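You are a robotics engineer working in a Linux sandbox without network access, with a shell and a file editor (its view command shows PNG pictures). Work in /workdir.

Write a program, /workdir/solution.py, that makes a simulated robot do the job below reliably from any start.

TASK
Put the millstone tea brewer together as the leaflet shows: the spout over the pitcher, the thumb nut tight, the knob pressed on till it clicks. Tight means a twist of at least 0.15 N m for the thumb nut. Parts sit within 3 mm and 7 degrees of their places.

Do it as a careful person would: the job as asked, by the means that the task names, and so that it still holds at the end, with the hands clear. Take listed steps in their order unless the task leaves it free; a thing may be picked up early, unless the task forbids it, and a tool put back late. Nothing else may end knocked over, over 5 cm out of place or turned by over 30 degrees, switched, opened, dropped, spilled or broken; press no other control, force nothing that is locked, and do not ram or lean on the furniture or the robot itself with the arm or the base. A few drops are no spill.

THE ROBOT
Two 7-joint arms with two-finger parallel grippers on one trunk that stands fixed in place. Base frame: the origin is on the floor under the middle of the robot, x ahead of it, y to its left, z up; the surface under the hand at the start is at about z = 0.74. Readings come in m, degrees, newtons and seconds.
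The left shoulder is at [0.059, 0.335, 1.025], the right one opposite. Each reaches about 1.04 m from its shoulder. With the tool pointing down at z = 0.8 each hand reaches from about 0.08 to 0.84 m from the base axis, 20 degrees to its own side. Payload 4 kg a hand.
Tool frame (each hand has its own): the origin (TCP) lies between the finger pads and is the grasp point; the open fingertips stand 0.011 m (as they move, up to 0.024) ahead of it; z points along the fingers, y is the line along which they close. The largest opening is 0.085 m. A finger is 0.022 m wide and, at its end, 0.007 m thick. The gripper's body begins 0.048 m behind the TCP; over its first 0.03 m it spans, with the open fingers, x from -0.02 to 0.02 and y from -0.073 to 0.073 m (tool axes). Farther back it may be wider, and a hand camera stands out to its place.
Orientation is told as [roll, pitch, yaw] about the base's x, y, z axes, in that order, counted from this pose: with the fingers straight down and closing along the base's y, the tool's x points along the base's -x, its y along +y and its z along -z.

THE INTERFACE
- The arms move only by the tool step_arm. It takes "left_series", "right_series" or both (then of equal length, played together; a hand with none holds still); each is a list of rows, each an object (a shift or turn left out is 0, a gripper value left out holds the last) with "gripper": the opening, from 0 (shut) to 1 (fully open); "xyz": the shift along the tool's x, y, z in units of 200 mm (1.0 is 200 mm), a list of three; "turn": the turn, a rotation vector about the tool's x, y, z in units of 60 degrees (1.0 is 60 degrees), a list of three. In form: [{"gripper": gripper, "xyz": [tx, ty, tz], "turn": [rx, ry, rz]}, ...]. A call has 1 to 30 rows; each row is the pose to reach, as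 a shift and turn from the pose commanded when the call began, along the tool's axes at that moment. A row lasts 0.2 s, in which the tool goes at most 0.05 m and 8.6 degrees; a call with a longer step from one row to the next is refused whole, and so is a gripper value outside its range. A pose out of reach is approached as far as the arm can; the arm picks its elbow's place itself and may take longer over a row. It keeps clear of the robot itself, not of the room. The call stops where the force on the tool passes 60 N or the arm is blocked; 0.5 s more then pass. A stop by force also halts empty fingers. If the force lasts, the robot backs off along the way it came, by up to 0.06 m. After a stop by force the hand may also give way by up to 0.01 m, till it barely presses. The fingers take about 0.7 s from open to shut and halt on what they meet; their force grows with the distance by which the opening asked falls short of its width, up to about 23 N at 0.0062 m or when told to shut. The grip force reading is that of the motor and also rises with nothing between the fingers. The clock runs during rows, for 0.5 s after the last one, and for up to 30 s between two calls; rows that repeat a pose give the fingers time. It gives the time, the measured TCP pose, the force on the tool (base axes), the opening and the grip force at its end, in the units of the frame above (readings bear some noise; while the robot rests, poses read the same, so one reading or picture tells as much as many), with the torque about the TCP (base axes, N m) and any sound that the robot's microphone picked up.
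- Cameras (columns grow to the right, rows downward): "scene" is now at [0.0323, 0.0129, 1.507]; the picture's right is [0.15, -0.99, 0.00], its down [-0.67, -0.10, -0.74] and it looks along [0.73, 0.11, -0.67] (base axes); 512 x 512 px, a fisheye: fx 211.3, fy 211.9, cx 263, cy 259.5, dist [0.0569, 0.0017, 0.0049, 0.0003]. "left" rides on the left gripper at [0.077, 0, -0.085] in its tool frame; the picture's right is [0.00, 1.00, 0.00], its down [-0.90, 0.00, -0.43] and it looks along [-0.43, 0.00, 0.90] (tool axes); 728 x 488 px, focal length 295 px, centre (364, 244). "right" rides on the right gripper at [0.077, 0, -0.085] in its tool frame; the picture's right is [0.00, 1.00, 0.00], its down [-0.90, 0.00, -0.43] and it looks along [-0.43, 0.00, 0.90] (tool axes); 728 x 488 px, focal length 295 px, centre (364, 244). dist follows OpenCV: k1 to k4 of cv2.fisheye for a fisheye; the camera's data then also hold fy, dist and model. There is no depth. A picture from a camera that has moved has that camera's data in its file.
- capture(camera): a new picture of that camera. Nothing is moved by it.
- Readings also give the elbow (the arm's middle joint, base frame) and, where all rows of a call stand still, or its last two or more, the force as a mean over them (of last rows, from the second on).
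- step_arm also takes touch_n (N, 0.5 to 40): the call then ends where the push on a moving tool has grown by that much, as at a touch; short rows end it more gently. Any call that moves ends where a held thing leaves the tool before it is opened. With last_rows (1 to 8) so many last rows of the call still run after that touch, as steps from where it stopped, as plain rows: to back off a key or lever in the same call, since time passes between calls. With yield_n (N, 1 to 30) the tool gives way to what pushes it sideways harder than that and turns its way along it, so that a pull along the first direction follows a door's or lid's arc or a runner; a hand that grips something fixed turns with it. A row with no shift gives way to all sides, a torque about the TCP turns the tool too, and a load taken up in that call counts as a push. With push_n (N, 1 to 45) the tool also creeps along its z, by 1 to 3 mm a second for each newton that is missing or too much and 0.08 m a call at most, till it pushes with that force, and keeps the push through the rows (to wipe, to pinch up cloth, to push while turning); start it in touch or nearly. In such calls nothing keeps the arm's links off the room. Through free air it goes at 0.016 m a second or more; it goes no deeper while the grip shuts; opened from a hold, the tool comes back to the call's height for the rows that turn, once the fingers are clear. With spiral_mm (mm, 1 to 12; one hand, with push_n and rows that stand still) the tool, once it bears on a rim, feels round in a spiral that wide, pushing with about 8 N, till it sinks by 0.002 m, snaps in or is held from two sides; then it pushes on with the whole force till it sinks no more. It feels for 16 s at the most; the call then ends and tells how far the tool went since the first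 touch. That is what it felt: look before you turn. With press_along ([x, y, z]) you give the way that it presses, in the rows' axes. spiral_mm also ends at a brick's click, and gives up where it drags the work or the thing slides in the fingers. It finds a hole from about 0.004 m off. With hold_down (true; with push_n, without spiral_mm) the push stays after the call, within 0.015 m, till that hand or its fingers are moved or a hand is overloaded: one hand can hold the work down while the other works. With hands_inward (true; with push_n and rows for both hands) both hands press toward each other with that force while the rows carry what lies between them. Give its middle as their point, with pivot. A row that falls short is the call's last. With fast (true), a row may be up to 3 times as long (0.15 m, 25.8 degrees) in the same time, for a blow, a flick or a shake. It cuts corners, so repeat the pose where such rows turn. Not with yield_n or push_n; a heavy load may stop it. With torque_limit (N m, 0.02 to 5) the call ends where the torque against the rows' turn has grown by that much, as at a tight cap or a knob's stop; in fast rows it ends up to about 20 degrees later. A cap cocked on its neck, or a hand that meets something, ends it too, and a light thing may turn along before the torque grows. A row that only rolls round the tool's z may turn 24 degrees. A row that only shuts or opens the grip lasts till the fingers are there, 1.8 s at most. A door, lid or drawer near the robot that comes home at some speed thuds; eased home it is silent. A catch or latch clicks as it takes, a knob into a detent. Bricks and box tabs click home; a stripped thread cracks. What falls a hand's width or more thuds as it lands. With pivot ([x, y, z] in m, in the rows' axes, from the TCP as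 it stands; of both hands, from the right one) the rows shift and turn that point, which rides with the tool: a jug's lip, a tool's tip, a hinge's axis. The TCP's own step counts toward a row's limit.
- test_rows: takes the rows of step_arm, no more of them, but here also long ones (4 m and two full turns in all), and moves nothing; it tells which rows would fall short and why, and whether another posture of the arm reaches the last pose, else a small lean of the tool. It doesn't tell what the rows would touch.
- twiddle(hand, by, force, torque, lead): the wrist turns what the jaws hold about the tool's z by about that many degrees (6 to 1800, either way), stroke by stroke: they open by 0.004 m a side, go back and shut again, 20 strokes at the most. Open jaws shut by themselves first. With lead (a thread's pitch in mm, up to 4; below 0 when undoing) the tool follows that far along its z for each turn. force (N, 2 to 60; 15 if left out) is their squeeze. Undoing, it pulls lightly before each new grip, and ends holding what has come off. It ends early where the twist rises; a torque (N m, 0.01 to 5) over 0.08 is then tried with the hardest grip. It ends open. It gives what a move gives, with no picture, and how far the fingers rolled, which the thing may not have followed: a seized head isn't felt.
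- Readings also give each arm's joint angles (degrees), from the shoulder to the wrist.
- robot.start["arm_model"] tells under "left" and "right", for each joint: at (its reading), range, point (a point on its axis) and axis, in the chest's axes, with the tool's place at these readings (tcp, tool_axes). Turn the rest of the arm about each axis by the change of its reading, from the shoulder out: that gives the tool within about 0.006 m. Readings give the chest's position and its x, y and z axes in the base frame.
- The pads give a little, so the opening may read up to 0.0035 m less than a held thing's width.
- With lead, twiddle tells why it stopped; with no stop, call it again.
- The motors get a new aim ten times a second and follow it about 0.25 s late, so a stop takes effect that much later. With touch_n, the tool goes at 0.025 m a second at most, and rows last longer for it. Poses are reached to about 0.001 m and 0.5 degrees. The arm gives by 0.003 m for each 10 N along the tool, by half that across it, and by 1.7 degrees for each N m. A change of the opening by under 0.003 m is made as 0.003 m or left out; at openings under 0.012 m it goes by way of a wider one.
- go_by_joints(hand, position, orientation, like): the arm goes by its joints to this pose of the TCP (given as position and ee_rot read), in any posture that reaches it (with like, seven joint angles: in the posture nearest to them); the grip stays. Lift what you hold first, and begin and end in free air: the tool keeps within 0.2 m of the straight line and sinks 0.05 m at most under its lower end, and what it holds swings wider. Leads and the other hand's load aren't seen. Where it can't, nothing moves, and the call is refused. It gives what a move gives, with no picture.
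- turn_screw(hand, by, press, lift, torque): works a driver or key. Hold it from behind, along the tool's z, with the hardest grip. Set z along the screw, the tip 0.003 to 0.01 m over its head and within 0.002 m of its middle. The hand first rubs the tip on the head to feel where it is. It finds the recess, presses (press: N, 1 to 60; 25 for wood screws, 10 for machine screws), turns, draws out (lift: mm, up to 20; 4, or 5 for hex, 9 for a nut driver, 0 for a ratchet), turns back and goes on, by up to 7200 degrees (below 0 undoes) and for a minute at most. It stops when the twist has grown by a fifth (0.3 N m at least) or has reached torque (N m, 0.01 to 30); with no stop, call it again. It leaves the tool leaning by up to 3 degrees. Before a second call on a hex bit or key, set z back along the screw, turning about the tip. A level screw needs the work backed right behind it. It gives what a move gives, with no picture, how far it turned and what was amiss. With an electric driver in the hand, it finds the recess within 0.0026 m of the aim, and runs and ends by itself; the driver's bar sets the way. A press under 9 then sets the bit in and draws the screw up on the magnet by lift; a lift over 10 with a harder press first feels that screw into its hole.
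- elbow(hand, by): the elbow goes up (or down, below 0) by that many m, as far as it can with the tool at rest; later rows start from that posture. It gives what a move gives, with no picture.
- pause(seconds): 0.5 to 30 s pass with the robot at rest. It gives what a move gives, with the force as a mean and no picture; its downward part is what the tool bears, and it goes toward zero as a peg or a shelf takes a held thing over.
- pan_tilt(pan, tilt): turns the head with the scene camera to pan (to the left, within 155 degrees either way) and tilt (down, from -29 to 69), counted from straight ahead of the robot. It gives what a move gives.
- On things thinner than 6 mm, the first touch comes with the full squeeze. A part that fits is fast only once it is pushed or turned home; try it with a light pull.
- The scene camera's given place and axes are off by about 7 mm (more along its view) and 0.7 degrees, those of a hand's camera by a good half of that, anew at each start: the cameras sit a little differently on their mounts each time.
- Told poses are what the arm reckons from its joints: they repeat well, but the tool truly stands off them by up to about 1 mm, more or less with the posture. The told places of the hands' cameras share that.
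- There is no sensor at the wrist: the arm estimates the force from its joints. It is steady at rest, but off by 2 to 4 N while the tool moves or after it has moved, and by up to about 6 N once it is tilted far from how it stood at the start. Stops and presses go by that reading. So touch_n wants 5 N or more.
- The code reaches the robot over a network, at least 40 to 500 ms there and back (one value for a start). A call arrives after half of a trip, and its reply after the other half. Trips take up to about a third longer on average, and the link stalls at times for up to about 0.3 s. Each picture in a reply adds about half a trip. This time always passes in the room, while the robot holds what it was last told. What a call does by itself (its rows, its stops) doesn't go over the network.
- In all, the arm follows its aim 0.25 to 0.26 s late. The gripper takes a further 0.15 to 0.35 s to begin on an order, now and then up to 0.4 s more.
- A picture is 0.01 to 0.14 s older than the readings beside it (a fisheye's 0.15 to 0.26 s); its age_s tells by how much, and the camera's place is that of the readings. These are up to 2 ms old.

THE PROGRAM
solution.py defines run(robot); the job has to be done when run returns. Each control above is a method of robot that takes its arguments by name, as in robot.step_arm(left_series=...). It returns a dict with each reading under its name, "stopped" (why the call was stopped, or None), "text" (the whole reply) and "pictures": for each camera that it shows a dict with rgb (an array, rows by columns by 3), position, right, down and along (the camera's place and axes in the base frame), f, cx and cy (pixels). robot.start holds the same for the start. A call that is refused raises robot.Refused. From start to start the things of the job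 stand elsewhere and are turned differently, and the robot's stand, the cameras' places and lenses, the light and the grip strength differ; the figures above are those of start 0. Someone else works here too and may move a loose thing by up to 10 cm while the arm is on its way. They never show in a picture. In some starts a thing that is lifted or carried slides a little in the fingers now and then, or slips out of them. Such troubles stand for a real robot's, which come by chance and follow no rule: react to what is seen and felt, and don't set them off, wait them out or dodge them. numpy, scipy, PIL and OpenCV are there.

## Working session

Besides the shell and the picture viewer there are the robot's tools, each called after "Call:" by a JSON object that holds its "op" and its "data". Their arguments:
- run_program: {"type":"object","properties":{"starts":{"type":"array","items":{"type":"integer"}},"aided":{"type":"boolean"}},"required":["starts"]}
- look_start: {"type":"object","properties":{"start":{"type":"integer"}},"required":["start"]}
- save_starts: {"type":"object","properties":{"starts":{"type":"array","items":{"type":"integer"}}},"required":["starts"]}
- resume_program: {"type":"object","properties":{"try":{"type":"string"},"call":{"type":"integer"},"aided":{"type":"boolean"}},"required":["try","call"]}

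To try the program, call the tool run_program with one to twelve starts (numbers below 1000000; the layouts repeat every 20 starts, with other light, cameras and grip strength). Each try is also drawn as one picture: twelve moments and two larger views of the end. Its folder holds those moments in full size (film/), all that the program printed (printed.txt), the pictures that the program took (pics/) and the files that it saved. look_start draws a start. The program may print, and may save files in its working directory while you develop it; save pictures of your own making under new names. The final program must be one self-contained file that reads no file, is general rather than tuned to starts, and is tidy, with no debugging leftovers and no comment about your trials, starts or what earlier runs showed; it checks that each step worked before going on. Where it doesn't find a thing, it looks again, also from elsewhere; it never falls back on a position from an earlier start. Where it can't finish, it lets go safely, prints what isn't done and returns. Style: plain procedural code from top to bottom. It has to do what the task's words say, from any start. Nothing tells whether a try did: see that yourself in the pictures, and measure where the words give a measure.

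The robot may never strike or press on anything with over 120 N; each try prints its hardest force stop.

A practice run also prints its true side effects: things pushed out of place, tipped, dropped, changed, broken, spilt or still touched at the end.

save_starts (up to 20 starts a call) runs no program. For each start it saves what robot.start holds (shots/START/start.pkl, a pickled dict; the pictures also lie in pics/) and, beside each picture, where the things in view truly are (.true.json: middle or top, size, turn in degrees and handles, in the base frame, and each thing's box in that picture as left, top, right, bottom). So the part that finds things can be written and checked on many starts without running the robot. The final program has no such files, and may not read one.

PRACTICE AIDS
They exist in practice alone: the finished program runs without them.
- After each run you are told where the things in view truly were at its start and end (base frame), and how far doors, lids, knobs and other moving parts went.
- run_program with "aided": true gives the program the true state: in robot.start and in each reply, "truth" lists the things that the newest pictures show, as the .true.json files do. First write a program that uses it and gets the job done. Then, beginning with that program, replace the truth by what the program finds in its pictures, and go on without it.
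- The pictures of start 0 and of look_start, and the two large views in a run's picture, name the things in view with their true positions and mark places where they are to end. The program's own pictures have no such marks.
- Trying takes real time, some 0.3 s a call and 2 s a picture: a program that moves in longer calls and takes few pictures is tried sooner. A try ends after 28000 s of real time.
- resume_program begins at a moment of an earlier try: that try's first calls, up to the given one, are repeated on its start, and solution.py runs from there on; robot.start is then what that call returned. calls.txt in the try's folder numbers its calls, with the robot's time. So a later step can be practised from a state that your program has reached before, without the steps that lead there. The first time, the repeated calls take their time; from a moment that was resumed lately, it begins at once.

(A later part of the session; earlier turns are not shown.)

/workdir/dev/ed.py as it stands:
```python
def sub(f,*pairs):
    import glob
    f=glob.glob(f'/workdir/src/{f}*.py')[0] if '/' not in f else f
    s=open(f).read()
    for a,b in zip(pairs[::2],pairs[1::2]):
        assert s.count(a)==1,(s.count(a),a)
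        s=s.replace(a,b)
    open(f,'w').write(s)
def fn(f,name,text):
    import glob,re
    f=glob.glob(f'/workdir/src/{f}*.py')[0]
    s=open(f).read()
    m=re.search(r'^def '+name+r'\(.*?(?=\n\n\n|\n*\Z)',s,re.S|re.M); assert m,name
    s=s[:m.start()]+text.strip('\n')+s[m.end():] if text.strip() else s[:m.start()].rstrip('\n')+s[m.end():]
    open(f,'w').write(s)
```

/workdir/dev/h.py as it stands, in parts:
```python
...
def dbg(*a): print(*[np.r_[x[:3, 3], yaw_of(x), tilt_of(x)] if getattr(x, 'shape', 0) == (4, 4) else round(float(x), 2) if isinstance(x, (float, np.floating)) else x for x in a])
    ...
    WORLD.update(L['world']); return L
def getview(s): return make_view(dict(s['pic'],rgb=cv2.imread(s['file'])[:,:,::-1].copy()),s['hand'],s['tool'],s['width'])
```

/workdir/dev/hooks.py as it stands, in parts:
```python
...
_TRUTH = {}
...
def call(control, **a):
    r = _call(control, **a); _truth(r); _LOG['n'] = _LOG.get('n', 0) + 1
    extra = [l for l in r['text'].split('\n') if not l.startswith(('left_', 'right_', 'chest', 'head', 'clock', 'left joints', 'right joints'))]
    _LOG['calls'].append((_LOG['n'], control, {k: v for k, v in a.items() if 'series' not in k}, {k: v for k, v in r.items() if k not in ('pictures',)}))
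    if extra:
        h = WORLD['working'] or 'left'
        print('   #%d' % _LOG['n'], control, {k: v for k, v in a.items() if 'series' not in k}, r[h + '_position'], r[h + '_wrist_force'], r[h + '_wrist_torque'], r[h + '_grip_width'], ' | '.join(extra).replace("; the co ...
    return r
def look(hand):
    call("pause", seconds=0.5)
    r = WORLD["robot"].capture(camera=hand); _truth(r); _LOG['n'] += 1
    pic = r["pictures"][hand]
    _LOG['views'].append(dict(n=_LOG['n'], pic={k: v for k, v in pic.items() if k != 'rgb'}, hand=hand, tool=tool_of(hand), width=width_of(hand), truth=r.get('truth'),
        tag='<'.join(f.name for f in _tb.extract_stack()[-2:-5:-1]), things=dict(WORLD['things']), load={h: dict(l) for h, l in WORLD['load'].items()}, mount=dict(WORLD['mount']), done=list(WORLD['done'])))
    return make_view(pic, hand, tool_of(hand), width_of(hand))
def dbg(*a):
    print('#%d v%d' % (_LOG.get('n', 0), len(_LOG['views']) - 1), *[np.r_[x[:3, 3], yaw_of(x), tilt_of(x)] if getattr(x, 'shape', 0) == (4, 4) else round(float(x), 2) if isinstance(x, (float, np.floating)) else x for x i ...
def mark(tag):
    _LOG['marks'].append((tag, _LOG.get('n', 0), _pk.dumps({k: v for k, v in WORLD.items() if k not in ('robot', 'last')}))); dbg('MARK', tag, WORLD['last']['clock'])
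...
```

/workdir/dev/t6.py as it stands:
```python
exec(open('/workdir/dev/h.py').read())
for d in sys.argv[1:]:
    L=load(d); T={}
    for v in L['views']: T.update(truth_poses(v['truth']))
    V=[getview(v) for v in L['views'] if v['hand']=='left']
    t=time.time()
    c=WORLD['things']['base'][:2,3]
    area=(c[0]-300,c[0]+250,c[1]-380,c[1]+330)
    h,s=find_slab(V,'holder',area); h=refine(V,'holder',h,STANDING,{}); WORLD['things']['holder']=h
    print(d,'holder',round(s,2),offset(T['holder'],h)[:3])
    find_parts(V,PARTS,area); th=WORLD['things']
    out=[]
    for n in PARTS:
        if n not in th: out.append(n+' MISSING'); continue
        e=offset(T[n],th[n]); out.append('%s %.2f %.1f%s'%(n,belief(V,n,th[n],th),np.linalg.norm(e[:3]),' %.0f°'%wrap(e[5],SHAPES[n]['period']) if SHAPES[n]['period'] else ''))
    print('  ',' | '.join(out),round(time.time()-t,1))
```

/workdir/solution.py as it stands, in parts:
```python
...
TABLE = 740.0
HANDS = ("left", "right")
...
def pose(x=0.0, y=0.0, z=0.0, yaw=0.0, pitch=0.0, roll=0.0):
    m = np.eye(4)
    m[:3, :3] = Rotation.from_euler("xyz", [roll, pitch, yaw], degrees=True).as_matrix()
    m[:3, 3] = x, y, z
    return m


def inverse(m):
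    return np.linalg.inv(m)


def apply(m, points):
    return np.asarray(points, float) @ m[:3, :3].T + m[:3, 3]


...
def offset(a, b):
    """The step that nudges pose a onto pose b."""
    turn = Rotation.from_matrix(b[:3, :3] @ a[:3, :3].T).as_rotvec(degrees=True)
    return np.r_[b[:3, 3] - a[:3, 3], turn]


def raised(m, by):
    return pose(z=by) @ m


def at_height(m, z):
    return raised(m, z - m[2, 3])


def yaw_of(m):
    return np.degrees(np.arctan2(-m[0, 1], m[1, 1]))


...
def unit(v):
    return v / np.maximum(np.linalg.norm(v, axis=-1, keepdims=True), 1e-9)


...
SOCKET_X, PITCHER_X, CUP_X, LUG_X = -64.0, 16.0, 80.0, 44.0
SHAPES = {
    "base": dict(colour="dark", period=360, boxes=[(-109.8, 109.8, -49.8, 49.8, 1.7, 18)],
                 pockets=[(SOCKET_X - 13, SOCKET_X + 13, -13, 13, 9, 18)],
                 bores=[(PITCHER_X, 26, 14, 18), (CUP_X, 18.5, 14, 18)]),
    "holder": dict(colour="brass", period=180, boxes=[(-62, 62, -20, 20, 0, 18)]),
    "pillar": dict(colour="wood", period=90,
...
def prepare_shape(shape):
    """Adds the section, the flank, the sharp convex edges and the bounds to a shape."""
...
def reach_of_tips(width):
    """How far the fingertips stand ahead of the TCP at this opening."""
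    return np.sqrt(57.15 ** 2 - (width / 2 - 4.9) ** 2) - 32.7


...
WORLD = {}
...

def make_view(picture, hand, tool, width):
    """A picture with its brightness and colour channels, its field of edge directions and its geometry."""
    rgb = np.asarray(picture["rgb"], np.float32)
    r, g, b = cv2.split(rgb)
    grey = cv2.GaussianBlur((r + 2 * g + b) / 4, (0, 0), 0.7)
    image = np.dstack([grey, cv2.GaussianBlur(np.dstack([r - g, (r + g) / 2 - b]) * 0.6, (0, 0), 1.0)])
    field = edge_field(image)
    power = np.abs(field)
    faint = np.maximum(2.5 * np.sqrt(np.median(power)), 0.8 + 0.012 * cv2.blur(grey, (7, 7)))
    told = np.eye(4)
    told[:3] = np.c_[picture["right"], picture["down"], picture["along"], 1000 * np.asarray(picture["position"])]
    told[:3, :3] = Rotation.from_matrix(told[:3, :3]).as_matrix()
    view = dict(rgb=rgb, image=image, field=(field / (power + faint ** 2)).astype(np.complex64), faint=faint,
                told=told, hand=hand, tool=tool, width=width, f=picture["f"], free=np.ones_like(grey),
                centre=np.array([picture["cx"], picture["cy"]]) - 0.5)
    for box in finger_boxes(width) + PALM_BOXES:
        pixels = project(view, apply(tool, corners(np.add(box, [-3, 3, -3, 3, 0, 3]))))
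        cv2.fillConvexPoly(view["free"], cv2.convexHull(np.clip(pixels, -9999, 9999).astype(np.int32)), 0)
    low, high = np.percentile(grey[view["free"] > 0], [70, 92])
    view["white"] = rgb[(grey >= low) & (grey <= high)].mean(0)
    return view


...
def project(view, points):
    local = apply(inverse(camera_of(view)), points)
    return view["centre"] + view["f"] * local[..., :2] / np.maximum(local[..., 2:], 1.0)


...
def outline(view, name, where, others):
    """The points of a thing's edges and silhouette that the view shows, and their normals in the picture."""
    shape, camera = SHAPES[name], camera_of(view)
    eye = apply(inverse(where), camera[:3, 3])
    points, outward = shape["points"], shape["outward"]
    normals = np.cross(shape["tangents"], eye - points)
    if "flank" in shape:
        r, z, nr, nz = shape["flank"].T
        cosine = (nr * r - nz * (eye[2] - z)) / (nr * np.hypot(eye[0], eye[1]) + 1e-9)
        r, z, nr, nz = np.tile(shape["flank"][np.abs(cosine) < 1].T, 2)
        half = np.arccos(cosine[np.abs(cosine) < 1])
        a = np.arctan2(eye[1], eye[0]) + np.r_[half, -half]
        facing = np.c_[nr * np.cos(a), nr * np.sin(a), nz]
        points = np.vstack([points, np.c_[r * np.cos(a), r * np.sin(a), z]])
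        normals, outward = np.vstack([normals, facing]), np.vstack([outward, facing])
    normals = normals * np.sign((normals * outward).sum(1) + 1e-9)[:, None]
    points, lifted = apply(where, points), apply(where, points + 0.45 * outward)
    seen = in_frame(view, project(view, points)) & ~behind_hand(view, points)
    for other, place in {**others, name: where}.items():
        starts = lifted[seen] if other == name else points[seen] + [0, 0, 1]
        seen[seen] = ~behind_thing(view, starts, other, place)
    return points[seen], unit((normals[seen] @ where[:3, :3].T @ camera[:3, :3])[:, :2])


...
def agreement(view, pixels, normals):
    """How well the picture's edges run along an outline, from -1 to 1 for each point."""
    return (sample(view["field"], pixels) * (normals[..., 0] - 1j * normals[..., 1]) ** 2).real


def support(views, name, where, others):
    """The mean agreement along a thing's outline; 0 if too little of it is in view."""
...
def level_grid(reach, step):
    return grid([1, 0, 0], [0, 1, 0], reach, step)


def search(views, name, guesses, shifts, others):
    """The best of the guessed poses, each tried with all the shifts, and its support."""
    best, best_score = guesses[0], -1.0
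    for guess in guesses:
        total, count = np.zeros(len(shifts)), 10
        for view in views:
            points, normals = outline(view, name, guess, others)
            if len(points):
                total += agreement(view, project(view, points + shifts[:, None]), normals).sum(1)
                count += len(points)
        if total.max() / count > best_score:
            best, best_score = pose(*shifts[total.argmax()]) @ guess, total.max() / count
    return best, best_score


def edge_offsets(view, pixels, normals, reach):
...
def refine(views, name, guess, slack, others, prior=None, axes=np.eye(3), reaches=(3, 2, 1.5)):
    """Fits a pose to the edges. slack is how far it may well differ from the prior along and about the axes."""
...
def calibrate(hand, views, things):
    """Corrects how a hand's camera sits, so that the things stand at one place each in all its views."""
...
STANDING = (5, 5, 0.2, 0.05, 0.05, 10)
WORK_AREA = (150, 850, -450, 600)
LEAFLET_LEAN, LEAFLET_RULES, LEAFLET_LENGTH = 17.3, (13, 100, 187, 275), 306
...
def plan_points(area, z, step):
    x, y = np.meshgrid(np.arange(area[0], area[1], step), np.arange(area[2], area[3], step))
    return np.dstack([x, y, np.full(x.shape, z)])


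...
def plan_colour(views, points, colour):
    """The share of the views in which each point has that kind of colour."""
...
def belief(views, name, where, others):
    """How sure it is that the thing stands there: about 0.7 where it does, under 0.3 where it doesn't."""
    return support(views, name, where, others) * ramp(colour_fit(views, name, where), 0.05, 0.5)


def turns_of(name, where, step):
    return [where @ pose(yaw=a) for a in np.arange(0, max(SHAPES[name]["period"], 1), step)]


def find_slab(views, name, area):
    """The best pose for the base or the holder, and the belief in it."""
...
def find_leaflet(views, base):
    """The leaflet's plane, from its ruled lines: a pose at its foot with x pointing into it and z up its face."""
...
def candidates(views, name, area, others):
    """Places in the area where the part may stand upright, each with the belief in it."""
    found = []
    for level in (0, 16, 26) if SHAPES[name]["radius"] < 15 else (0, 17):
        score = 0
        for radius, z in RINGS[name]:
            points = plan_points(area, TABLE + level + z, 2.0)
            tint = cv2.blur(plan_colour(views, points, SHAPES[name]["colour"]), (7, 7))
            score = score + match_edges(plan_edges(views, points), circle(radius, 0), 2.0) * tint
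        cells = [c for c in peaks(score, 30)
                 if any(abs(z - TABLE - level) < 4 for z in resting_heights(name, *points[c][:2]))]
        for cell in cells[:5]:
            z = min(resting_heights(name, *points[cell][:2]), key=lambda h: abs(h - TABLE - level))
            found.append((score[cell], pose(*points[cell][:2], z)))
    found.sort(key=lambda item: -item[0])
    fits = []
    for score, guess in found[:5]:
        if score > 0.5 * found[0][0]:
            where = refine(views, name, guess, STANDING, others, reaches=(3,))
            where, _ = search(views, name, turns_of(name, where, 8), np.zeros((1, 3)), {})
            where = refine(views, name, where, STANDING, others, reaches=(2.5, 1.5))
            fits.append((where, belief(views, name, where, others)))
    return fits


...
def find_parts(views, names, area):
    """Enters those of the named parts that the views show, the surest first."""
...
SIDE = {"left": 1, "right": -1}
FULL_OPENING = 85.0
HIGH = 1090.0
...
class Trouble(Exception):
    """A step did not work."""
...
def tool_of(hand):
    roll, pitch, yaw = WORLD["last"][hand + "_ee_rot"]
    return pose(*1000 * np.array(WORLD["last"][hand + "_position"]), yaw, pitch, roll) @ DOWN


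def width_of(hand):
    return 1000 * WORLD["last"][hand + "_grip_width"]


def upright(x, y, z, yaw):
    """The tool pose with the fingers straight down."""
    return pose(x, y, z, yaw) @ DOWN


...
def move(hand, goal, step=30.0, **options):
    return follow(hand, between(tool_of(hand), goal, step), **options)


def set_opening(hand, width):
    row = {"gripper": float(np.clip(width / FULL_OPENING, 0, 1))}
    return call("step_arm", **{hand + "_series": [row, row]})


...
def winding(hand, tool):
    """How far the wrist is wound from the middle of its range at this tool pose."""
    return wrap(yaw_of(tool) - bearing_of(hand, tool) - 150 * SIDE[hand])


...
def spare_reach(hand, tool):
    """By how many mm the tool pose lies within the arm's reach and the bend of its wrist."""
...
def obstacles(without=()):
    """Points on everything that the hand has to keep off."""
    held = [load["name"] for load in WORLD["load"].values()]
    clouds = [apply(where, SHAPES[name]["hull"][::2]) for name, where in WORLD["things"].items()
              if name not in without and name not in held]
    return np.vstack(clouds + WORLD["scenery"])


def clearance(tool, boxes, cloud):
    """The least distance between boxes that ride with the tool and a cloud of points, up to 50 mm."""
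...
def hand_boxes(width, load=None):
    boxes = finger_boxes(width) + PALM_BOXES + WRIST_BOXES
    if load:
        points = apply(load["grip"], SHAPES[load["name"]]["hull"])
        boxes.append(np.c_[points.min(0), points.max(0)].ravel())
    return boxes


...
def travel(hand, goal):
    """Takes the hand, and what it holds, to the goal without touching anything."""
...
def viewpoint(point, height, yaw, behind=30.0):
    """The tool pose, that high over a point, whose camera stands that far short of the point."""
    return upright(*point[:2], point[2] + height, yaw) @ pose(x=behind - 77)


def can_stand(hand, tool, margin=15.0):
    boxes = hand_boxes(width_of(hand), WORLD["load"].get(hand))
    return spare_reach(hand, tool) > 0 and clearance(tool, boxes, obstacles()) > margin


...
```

View /workdir/pics/z.png

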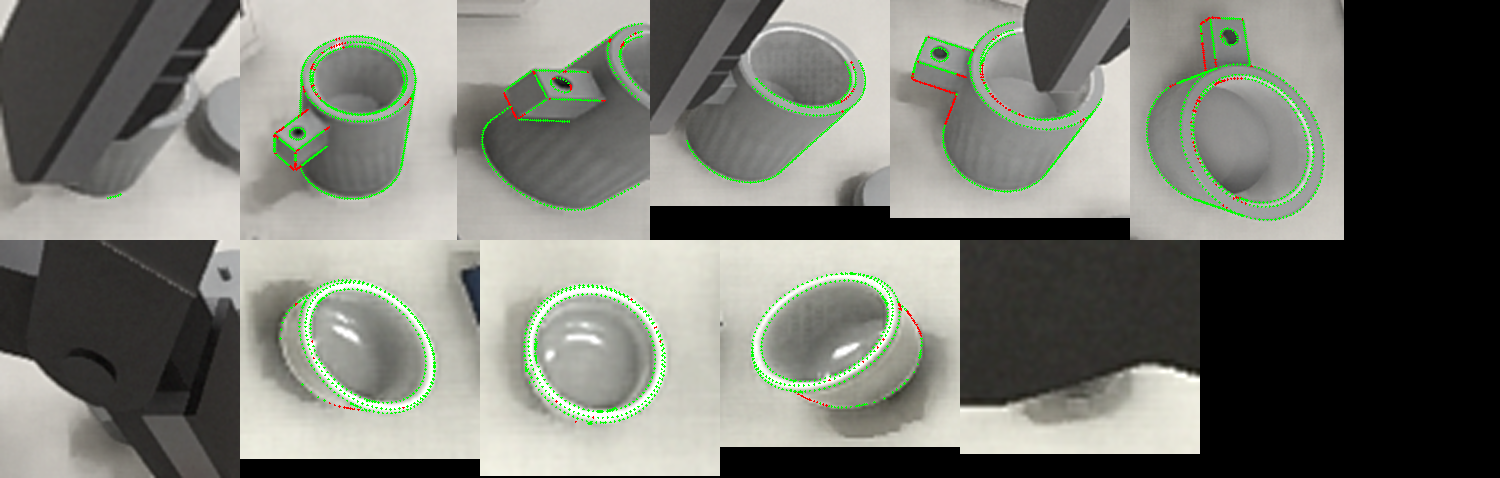

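```bash
cd /workdir/dev && cat > /tmp/e.py <<'E'
import sys; sys.path.insert(0,'/workdir/dev')
from ed import *
fn('20','search','''
def search(views, name, guesses, shifts, others):
    """Of the guessed poses, each tried with all the shifts, the one that accounts for the most edges."""
    best, best_score = guesses[0], -np.inf
    for guess in guesses:
        score = np.zeros(len(shifts))
        for view in views:
            points, normals = outline(view, name, guess, others)
            if len(points):
                score += (agreement(view, project(view, points + shifts[:, None]), normals) - 0.4).sum(1)
        score -= 0.01 * np.linalg.norm(shifts, axis=1)
        if score.max() > best_score:
            best, best_score = pose(*shifts[score.argmax()]) @ guess, score.max()
    return best
''')
sub('30','''            where = refine(views, name, guess, STANDING, others, reaches=(3,))
            where, _ = search(views, name, turns_of(name, where, 8), np.zeros((1, 3)), {})
''','''            where = search(views, name, [guess], level_grid(4, 1), others)
            where = search(views, name, turns_of(name, where, 6), np.zeros((1, 3)), {})
''')
E
python3 /tmp/e.py; cd ..; python3 dev/t6.py runs/011_*
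cat > src/50_survey.py <<'E'


# ---------------------------------------------------------------- looking over the table

PARTS = ("pillar", "pitcher", "cup", "bed", "washer", "nut", "bowl", "basket", "lid", "handle", "knob")


def area_round(where, reach):
    x, y = where[:2, 3]
    return max(x - reach, WORK_AREA[0]), min(x + reach, WORK_AREA[1]), y - reach, y + reach


def loose_parts():
    held = [load["name"] for load in WORLD["load"].values()]
    return [name for name in PARTS if name not in WORLD["done"] + held]


def find_base():
    """Looks down from above the leaflet's top till the base and the leaflet's plane are found."""
    views = []
    for hand in HANDS:
        move(hand, at_height(tool_of(hand), HIGH - 20))
    for spots in ([("right", 450, -250), ("left", 450, 200), ("left", 400, 0)],
                  [("left", 330, 100), ("left", 520, 300), ("left", 400, 420), ("right", 480, -50)]):
        for hand, x, y in spots:
            travel(hand, upright(x, y, HIGH, 0))
            views.append(look(hand))
        base, sure = find_slab(views, "base", WORK_AREA)
        if sure > 0.45:
            break
    else:
        raise Trouble("the base is not in sight")
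    leaflet, _ = find_leaflet(views, base)
    face = [(-4, y, z) for y in np.arange(-700, 500, 10) for z in np.linspace(0, LEAFLET_LENGTH + 6, 30)]
    WORLD["scenery"].append(apply(leaflet, face))
    WORLD["facing"] = pose(*base[:3, 3], yaw_of(leaflet))
    WORLD["things"]["base"] = base
    return views


def look_over(hand, spots, height=190.0):
    """A view of each spot (x, y, and the yaw to look with), or from as near to it as the arm gets."""
    views = []
    for x, y, yaw in spots:
        inward = unit(np.array([380 - x, 100 * SIDE[hand] - y, 0]))
        tools = (viewpoint([x, y, TABLE] + pull * inward, height + lift, yaw, behind=60)
                 for pull in range(0, 300, 20) for lift in (0, 40, 80))
        tool = next((t for t in tools if spare_reach(hand, t) > 25 and can_stand(hand, t, 25)), None)
        if tool is not None:
            travel(hand, tool)
            views.append(look(hand))
    return views


def tour(hand):
    """Views of the base and what stands round it, from several sides."""
    facing, side = WORLD["facing"], SIDE[hand]
    stops = (-60, 170, 0), (-60, 0, 0), (-60, -170, 20), (-20, -150, 90), (-70, -60, 180), (-50, 120, 250)
    return look_over(hand, [(*apply(facing, [x, y * side, 0])[:2], yaw_of(facing) + yaw * side) for x, y, yaw in stops])


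def note_clutter(views):
    """Adds the coloured boxes that are no part of the brewer to what the hands keep off."""
    points = plan_points(area_round(WORLD["facing"], 560), TABLE + 30, 8.0)
    points = points[plan_colour(views, points, "vivid") > 0.6]
    for name, where in WORLD["things"].items():
        points = points[np.linalg.norm(points[:, :2] - where[:2, 3], axis=1) > SHAPES[name]["radius"] + 30]
    WORLD["scenery"] += [points + [0, 0, 14], points - [0, 0, 10]]


def survey():
    """Finds the base, the leaflet, the holder and the parts, and calibrates the left camera on them."""
    things, high_views = WORLD["things"], find_base()
    views = tour("left")
    calibrate("left", views, things)
    views += [view for view in high_views if view["hand"] == "left"]
    area = area_round(things["base"], 400)
    holder, sure = find_slab(views, "holder", area)
    if sure > 0.45:
        things["holder"] = refine(views, "holder", holder, STANDING, {})
    find_parts(views, PARTS, area)
    calibrate("left", views, things)
    WORLD["calibrated"].add("left")
    note_clutter(views + [view for view in high_views if view["hand"] == "right"])


def seek(hand, name):
    """Looks for a part that is not where it was: first round that place, then over the whole table."""
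    things = WORLD["things"]
    was = things.pop(name, None)
    if was is not None:
        yaw = yaw_of(WORLD["facing"])
        views = look_over(hand, [(*was[:2, 3], yaw + turn * SIDE[hand]) for turn in (0, 100, 200)])
        find_parts(views, [name], area_round(was, 170))
    if name not in things:
        find_parts(tour(hand), loose_parts(), area_round(things["base"], 450))
    if name not in things:
        raise Trouble(f"the {name} is not in sight")


def begin(robot):
    for shape in SHAPES.values():
        prepare_shape(shape)
    WORLD.update(robot=robot, last=robot.start, mount={hand: np.eye(4) for hand in HANDS}, calibrated=set(),
                 things={}, load={}, scenery=[np.zeros((0, 3))], facing=np.eye(4), working=None, done=[])
E
cat > src/60_handle.py <<'E'


# ---------------------------------------------------------------- taking and placing parts

# For each part: what it goes on, its seat there, how deep it enters, how high on it the fingertips go,
# and its width between the pads. "wall" is the radius of a wall that it is taken by,
# "shun" the angle that the pads keep from its lip, spout or lug.
FITS = {
    "pillar": dict(on="base", seat=pose(SOCKET_X, 0, 10.5), depth=7.5, tips=52, width=41.3),
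    "pitcher": dict(on="base", seat=pose(PITCHER_X, 0, 14, -90), depth=4, tips=14, width=48.6, shun=45),
    "cup": dict(on="base", seat=pose(CUP_X, 0, 14), depth=4, tips=12, width=47.6),
    "bed": dict(on="pillar", seat=pose(z=73.8), depth=22, tips=8, width=5.9, wall=43.5, shun=60),
    "washer": dict(on="pillar", seat=pose(z=79.8), depth=16, tips=0.8, width=28.3),
    "nut": dict(on="pillar", seat=pose(z=84.8), depth=11, tips=3, width=25.2),
    "bowl": dict(on="pillar", seat=pose(z=79.8, yaw=180), depth=18, tips=36, width=59.8, shun=50),
    "basket": dict(on="bowl", seat=pose(z=33.7), depth=28.3, tips=29.3, width=56.3),
    "lid": dict(on="basket", seat=pose(z=29.5), depth=7.5, tips=8.5, width=57.7),
    "handle": dict(on="bowl", seat=pose(LUG_X, 0, 39.5), depth=13.7, tips=32, width=14.3),
    "knob": dict(on="lid", seat=pose(z=16.3), depth=7.7, tips=6, width=19.6),
}
PLAY = 18.0


def seat_of(name):
    return WORLD["things"][FITS[name]["on"]] @ FITS[name]["seat"]


def grasps(name):
    """Tool poses, in the part's frame, by which it can be taken from above."""
    fit = FITS[name]
    z, wall = fit["tips"] + reach_of_tips(fit["width"]), fit.get("wall", 0)
    options = [pose(yaw=yaw) @ upright(0, y, z, 0) for yaw in range(0, 360, 10) for y in {-wall, wall}]
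    return [g for g in options if abs(g[0, 1]) <= np.cos(np.radians(fit.get("shun", 0))) + 1e-6 or g[0, 3] < -1]


def merit(hand, tool, width, cloud):
    """How well the hand can work at this pose; below -50 it can't."""
    spare = min(spare_reach(hand, tool), spare_reach(hand, raised(tool, 70)))
    if spare < 0:
        return -100.0
    room = clearance(tool, hand_boxes(width), cloud[cloud[:, 2] > tool[2, 3] - reach_of_tips(width)])
    if room < 1.5:
        return -100.0
    return min(room, 20) + min(room, 8) + min(spare, 50) / 4 - max(0, abs(winding(hand, tool)) - 130) / 5


def plan(name, goal):
    """The hand, the grasp and the turn of the goal with which the part is best moved there."""
    where, cloud, width = WORLD["things"][name], obstacles([name]), FITS[name]["width"]
    best, best_score, known = None, -40.0, {}
    for hand in HANDS:
        bonus = 3 * (hand == WORLD["working"]) + 5 * (hand in WORLD["calibrated"])
        for grasp in grasps(name):
            taking = merit(hand, where @ grasp, width + PLAY, cloud)
            for end in turns_alike(name, goal) if taking > -50 else ():
                tool = end @ grasp
                key = hand, tuple(np.round(tool, 2).ravel())
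                if key not in known:
                    known[key] = merit(hand, tool, width + 12, cloud)
                turn = abs(winding(hand, tool) - winding(hand, where @ grasp))
                score = bonus + taking + known[key] - turn / 40 - abs(winding(hand, tool)) / 100
                if score > best_score:
                    best, best_score = (hand, grasp, inverse(goal) @ end), score
    if best is None:
        raise Trouble(f"no hand can take the {name} from where it is")
    return best


def turns_alike(name, where):
    return [where @ pose(yaw=a) for a in range(0, 360, SHAPES[name]["period"] or 10)]


def view_from_above(hand, point, hover, lowest=0.0):
    """A view with the camera nearly over the point, the hand turned as at the hover pose."""
    for back in (60, 40, 20, 0):
        for lift in range(0, 120, 15):
            tool = at_height(hover @ pose(x=-back), max(hover[2, 3], lowest) + lift)
            if spare_reach(hand, tool) > 10 and can_stand(hand, tool):
                travel(hand, tool)
                return [look(hand)]
    return []


def in_sight(hand):
    """The things that may hide one another, with what the hand holds."""
    things = dict(WORLD["things"])
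    if hand in WORLD["load"]:
        load = WORLD["load"][hand]
        things[load["name"]] = tool_of(hand) @ load["grip"]
    return things


def relocate(views, name):
    """Measures a thing anew near its last place. False if it isn't there."""
    things = WORLD["things"]
    where = search(views, name, [things[name]], level_grid(4, 0.8), things)
    where = refine(views, name, where, (5, 5, 0.2, 0.05, 0.05, 2), things, reaches=(2.5, 1.5))
    sure = belief(views, name, where, things)
    dbg('relocate', name, where, sure, offset(things[name], where), [offset(where, refine([v], name, where, STANDING, things, reaches=(2,1.5)))[[0,1,5]] for v in views])
    if sure > 0.35:
        things[name] = at_height(where, things[name][2, 3])
    return sure > 0.35


def fit_in_hand(view, name, grip):
    """The pose in the fingers that fits the picture best, near the given one."""
    tool, grip_point = view["tool"], inverse(grip)[:3, 3]
    slack = (8, 1, 8, 5 if "wall" in FITS[name] else 1, 15, 3)
    return inverse(tool) @ refine([view], name, tool @ grip, slack, {}, axes=tool[:3, :3])


def pick(hand, name, grasp):
    """Looks at the part from close by, takes it and lifts it a little. False if it wasn't there."""
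    things, fit = WORLD["things"], FITS[name]
    above = SHAPES[name]["height"] - fit["tips"] + 15
    hover = raised(things[name] @ grasp, above)
    views = view_from_above(hand, things[name][:3, 3], hover, TABLE + 130)
    travel(hand, hover)
    views.append(look(hand))
    if not (relocate(views, name) and belief(views[-1:], name, things[name], things) > 0.3):
        return False
    tool = things[name] @ grasp
    set_opening(hand, fit["width"] + PLAY)
    move(hand, raised(tool, above - 8))
    if move(hand, raised(tool, 4), 5, touch_n=7)["stopped"]:
        raise Trouble(f"the fingers met something beside the {name}")
    move(hand, tool, 2)
    set_opening(hand, 0)
    if abs(width_of(hand) - fit["width"]) > 3:
        raise Trouble(f"the fingers did not close on the {name}")
    view = look(hand)
    centred = pose(*view["tool"][:3, 1] * offset(tool, view["tool"])[:3].dot(view["tool"][:3, 1])) @ things.pop(name)
    grip = inverse(view["tool"]) @ refine([view], name, centred, (1, 1, 0.05, 0.05, 0.05, 2), {}, reaches=(3, 2))
    WORLD["load"][hand] = dict(name=name, grip=grip, seen=fit_in_hand(view, name, grip))
    dbg('grip', name, width_of(hand), offset(inverse(grasp), inverse(view['tool']) @ centred), offset(inverse(grasp), grip), offset(grip, WORLD["load"][hand]['seen']), support([view], name, view['tool'] @ grip, {}))
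    move(hand, raised(tool_of(hand), 25), 8)
    return True


def check_grip(hand, view):
    """Takes note if the part has slid in the fingers."""
    load = WORLD["load"][hand]
    seen = fit_in_hand(view, load["name"], load["seen"])
    change = offset(load["seen"], seen)
    dbg('check', load['name'], width_of(hand), change, support([view], load['name'], view['tool'] @ load['seen'], {}), support([view], load['name'], view['tool'] @ seen, {}))
    if np.linalg.norm(change[:3]) > 1.0 or np.linalg.norm(change[3:]) > 1.5:
        load.update(grip=seen @ inverse(load["seen"]) @ load["grip"], seen=seen)


def held_pose(hand):
    return tool_of(hand) @ WORLD["load"][hand]["grip"]


def bring(hand, where, step=30.0, **options):
    """Moves what the hand holds straight to that pose."""
    return move(hand, where @ inverse(WORLD["load"][hand]["grip"]), step, **options)


def aim(hand, name, turn):
    """Carries the part over its seat, measures both and lines it up just above. Returns the seat."""
    fit, load = FITS[name], WORLD["load"][hand]
    hover = raised(seat_of(name) @ turn @ inverse(load["grip"]), fit["depth"] + 25)
    views = view_from_above(hand, seat_of(name)[:3, 3], hover)
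    travel(hand, hover)
    views.append(look(hand))
    check_grip(hand, views[-1])
    if not relocate(views, fit["on"]):
        dbg('PARENT NOT SEEN')
    seat = seat_of(name) @ turn
    for gap in (10, 6, 3):
        bring(hand, raised(seat, fit["depth"] + gap), 8)
        dbg('aim', offset(raised(seat, fit["depth"] + gap), held_pose(hand)))
    return seat


def insert(hand, name, turn):
    seat = aim(hand, name, turn)
    bring(hand, raised(seat, -0.5 if name == 'bed' else -3), 2, touch_n=6)
    dbg('down', offset(seat, held_pose(hand)))
    mark('down ' + name)
    if name == "nut":
        return screw_down(hand, seat)
    if name == "knob":
        return press_on(hand, seat)
    if held_pose(hand)[2, 3] - seat[2, 3] > 1.5:
        call("step_arm", **{hand + "_series": [{}] * 5}, push_n=8, spiral_mm=3)
        dbg('spiral', offset(seat, held_pose(hand)))
    check_grip(hand, look(hand))


def screw_down(hand, seat):
    look(hand)
    for _ in range(5):
        reply = call("twiddle", hand=hand, by=1800, force=20, torque=0.2, lead=1.0)
        dbg('twiddle', offset(seat, held_pose(hand)), reply['clock'])
        look(hand)
        dbg(_TRUTH['nut'], _TRUTH['base'], _TRUTH['pillar'], _TRUTH['bed'])
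        if "twist" in reply["text"]:
            break


def press_on(hand, seat):
    look(hand)
    call("step_arm", **{hand + "_series": [{}] * 5}, push_n=28, spiral_mm=2)
    dbg('press', offset(seat, held_pose(hand)))
    look(hand)


def let_go(hand):
    name, where = WORLD["load"][hand]["name"], held_pose(hand)
    set_opening(hand, FITS[name]["width"] + 10)
    WORLD["things"][name] = where
    del WORLD["load"][hand]
    move(hand, raised(tool_of(hand), SHAPES[name]["height"] - FITS[name]["tips"] + 25), 10)
    set_opening(hand, FULL_OPENING)


def inspect(hand, name):
    things, seat = WORLD["things"], seat_of(name)
    views = [look(hand)] + view_from_above(hand, seat[:3, 3], tool_of(hand))
    free = refine(views, name, seat, (5, 5, 5, 5, 5, 10), things, reaches=(5, 3, 2, 1.5))
    dbg('inspect', name, offset(seat, free), support(views, name, free, things), _TRUTH.get(name))
    things[name] = seat
    relocate(views, name)


def fit_part(name):
    for _ in range(4):
        if name not in WORLD["things"]:
            seek(WORLD["working"], name)
        hand, grasp, turn = plan(name, seat_of(name))
        dbg('plan', name, hand, yaw_of(WORLD['things'][name] @ grasp), yaw_of(seat_of(name) @ turn @ grasp))
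        if hand not in WORLD["calibrated"]:
            calibrate(hand, tour(hand), WORLD["things"])
            WORLD["calibrated"].add(hand)
        if pick(hand, name, grasp):
            insert(hand, name, turn)
            let_go(hand)
            inspect(hand, name)
            WORLD["done"].append(name)
            return
        seek(hand, name)


def run(robot):
    begin(robot)
    survey()
    for name in PARTS:
        mark(name)
        fit_part(name)
E
cat > /tmp/e.py <<'E'
import sys; sys.path.insert(0,'/workdir/dev')
from ed import *
fn('60','in_sight','')
sub('20','''def make_view(picture, hand, tool, width):''','''def make_view(picture, hand, tool, width, load=None):''',
'''                centre=np.array([picture["cx"], picture["cy"]]) - 0.5)''','''                centre=np.array([picture["cx"], picture["cy"]]) - 0.5,
                held={load["name"]: tool @ load["grip"]} if load else {})''',
'''{**others, name: where}.items()''','''{**others, **view["held"], name: where}.items()''')
sub('40','''tool_of(hand), width_of(hand))

''','''tool_of(hand), width_of(hand), WORLD["load"].get(hand))

''','''    held = [load["name"] for load in WORLD["load"].values()]
    clouds = [apply(where, SHAPES[name]["hull"][::2]) for name, where in WORLD["things"].items()
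              if name not in without and name not in held]
''','''    clouds = [apply(where, SHAPES[name]["hull"][::2]) for name, where in WORLD["things"].items() if name not in without]
''')
sub('/workdir/dev/hooks.py','return make_view(pic, hand, tool_of(hand), width_of(hand))','return make_view(pic, hand, tool_of(hand), width_of(hand), WORLD["load"].get(hand))')
sub('/workdir/dev/h.py',"s['hand'],s['tool'],s['width'])","s['hand'],s['tool'],s['width'],s['load'].get(s['hand']))")
E
python3 /tmp/e.py; cat > dev/mk.sh <<'E'
#!/bin/bash
cd /workdir; cat src/*.py "$@" dev/hooks.py > solution.py && python3 -c "import ast;ast.parse(open('solution.py').read())"
E
chmod +x dev/mk.sh; dev/mk.sh
```

```text
runs/011_start0 holder 0.85 [-0.53 -0.15  0.09]
   pillar 0.63 0.4 1° | pitcher 0.83 0.7 -1° | cup 0.85 0.5 | bed 0.67 0.3 3° | washer 0.89 0.4 | nut 0.84 0.5 | bowl 0.73 0.6 0° | basket 0.70 0.1 | lid 0.68 0.4 | handle 0.81 0.6 | knob 0.81 0.4 12.2
runs/011_start1 holder 0.88 [-0.2   0.45  0.01]
   pillar 0.64 1.4 1° | pitcher 0.85 0.8 2° | cup 0.73 0.3 | bed 0.72 0.5 2° | washer 0.89 0.2 | nut 0.86 0.4 | bowl 0.79 0.4 -1° | basket 0.74 0.3 | lid 0.67 0.7 | handle 0.72 0.5 | knob 0.78 0.9 11.3
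runs/011_start6 holder 0.82 [-0.13 -0.26  0.06]
   pillar 0.66 0.3 -0° | pitcher 0.88 0.6 1° | cup 0.86 0.5 | bed 0.76 0.2 -2° | washer 0.90 0.3 | nut 0.84 0.2 | bowl 0.79 0.3 1° | basket 0.76 0.8 | lid 0.69 0.1 | handle 0.81 0.8 | knob 0.82 0.6 12.3
```

Call:
{"op": "run_program", "data": {"starts": [3], "aided": true}}

```text
start 3: the program ran to its end; ended at 829 s after 447 calls; force stops 0; side effects: none; picture: runs/012_start3/film.png
truly, at the start (base frame, m): brewer base middle [0.472, 0.119, 0.749], turned -91.0 degrees; brewer pillar middle [0.544, 0.282, 0.788], turned 49.0 degrees; brewer pitcher middle [0.466, 0.292, 0.764], turned -91.0 degrees; brewer cup middle [0.568, 0.044, 0.754], turned 90.0 degrees; spouted mill bed middle [0.296, 0.335, 0.75], turned -31.0 degrees; nylon washer middle [0.331, 0.204, 0.768], turned 89.0 degrees; millstone bowl middle [0.473, -0.063, 0.771], turned 162.0 degrees; crank handle middle [0.382, 0.039, 0.766], turned -169.0 degrees; infuser basket middle [0.312, 0.028, 0.758], turned -127.0 degrees; millstone lid middle [0.345, -0.145, 0.752], turned 30.0 degrees; thumb nut middle [0.411, 0.374, 0.746], turned -174.0 degrees; lid knob middle [0.396, -0.069, 0.75], turned -8.0 degrees; brewer leaflet middle [0.675, 0.155, 0.886], turned -90.0 degrees; parts holder middle [0.33, 0.162, 0.757], turned -91.0 degrees; oolong packet middle [0.435, -0.27, 0.757], turned -86.0 degrees; boxed caddy middle [0.535, -0.27, 0.76], turned -86.0 degrees
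truly, at the end (base frame, m): brewer base middle [0.472, 0.12, 0.749], turned -91.0 degrees; brewer pitcher middle [0.473, 0.103, 0.778], turned -180.0 degrees; brewer cup middle [0.472, 0.039, 0.768], turned 163.0 degrees; spouted mill bed middle [0.474, 0.172, 0.832], turned -90.0 degrees; millstone bowl middle [0.474, 0.196, 0.859], turned 89.0 degrees; crank handle middle [0.475, 0.229, 0.894], turned -140.0 degrees; millstone lid middle [0.473, 0.185, 0.904], turned 65.0 degrees; lid knob middle [0.473, 0.185, 0.919], turned 21.0 degrees; parts holder middle [0.33, 0.162, 0.757], turned -91.0 degrees; brewer leaflet middle [0.675, 0.155, 0.886], turned -90.0 degrees; shipping carton left bottom flap middle [0.355, -0.445, 0.748], turned to 0.0 degrees (shut 90.0, open 0.0); shipping carton front bottom flap middle [0.351, -0.475, 0.742], turned to 0.0 degrees (shut 90.0, open 0.0); shipping carton back bottom flap middle [0.351, -0.615, 0.751], turned to 0.0 degrees (shut 90.0, open 0.0); shipping carton left wall middle [0.435, -0.445, 0.748], turned to 2.0 degrees (shut 90.0, open 0.0); shipping carton back wall middle [0.435, -0.615, 0.751], turned to 178.0 degrees (shut 90.0, open 0.0); boxed cup pair middle [0.335, -0.27, 0.759], turned -90.0 degrees
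truly, parts that move: shipping carton left bottom flap turns from 90 (shut) to 0 (open) degrees: 0 at the start, 0 to 0 on the way, 0 at the end; shipping carton front bottom flap turns from 90 (shut) to 0 (open) degrees: 0 at the start, 0 to 0 on the way, 0 at the end; shipping carton back bottom flap turns from 90 (shut) to 0 (open) degrees: 0 at the start, 0 to 0 on the way, 0 at the end; shipping carton left wall turns from 90 (shut) to 0 (open) degrees: 2 at the start, 2 to 2 on the way, 2 at the end; shipping carton back wall turns from 90 (shut) to 0 (open) degrees: 178 at the start, 178 to 178 on the way, 178 at the end
real 948 cpu 30 done 11
```

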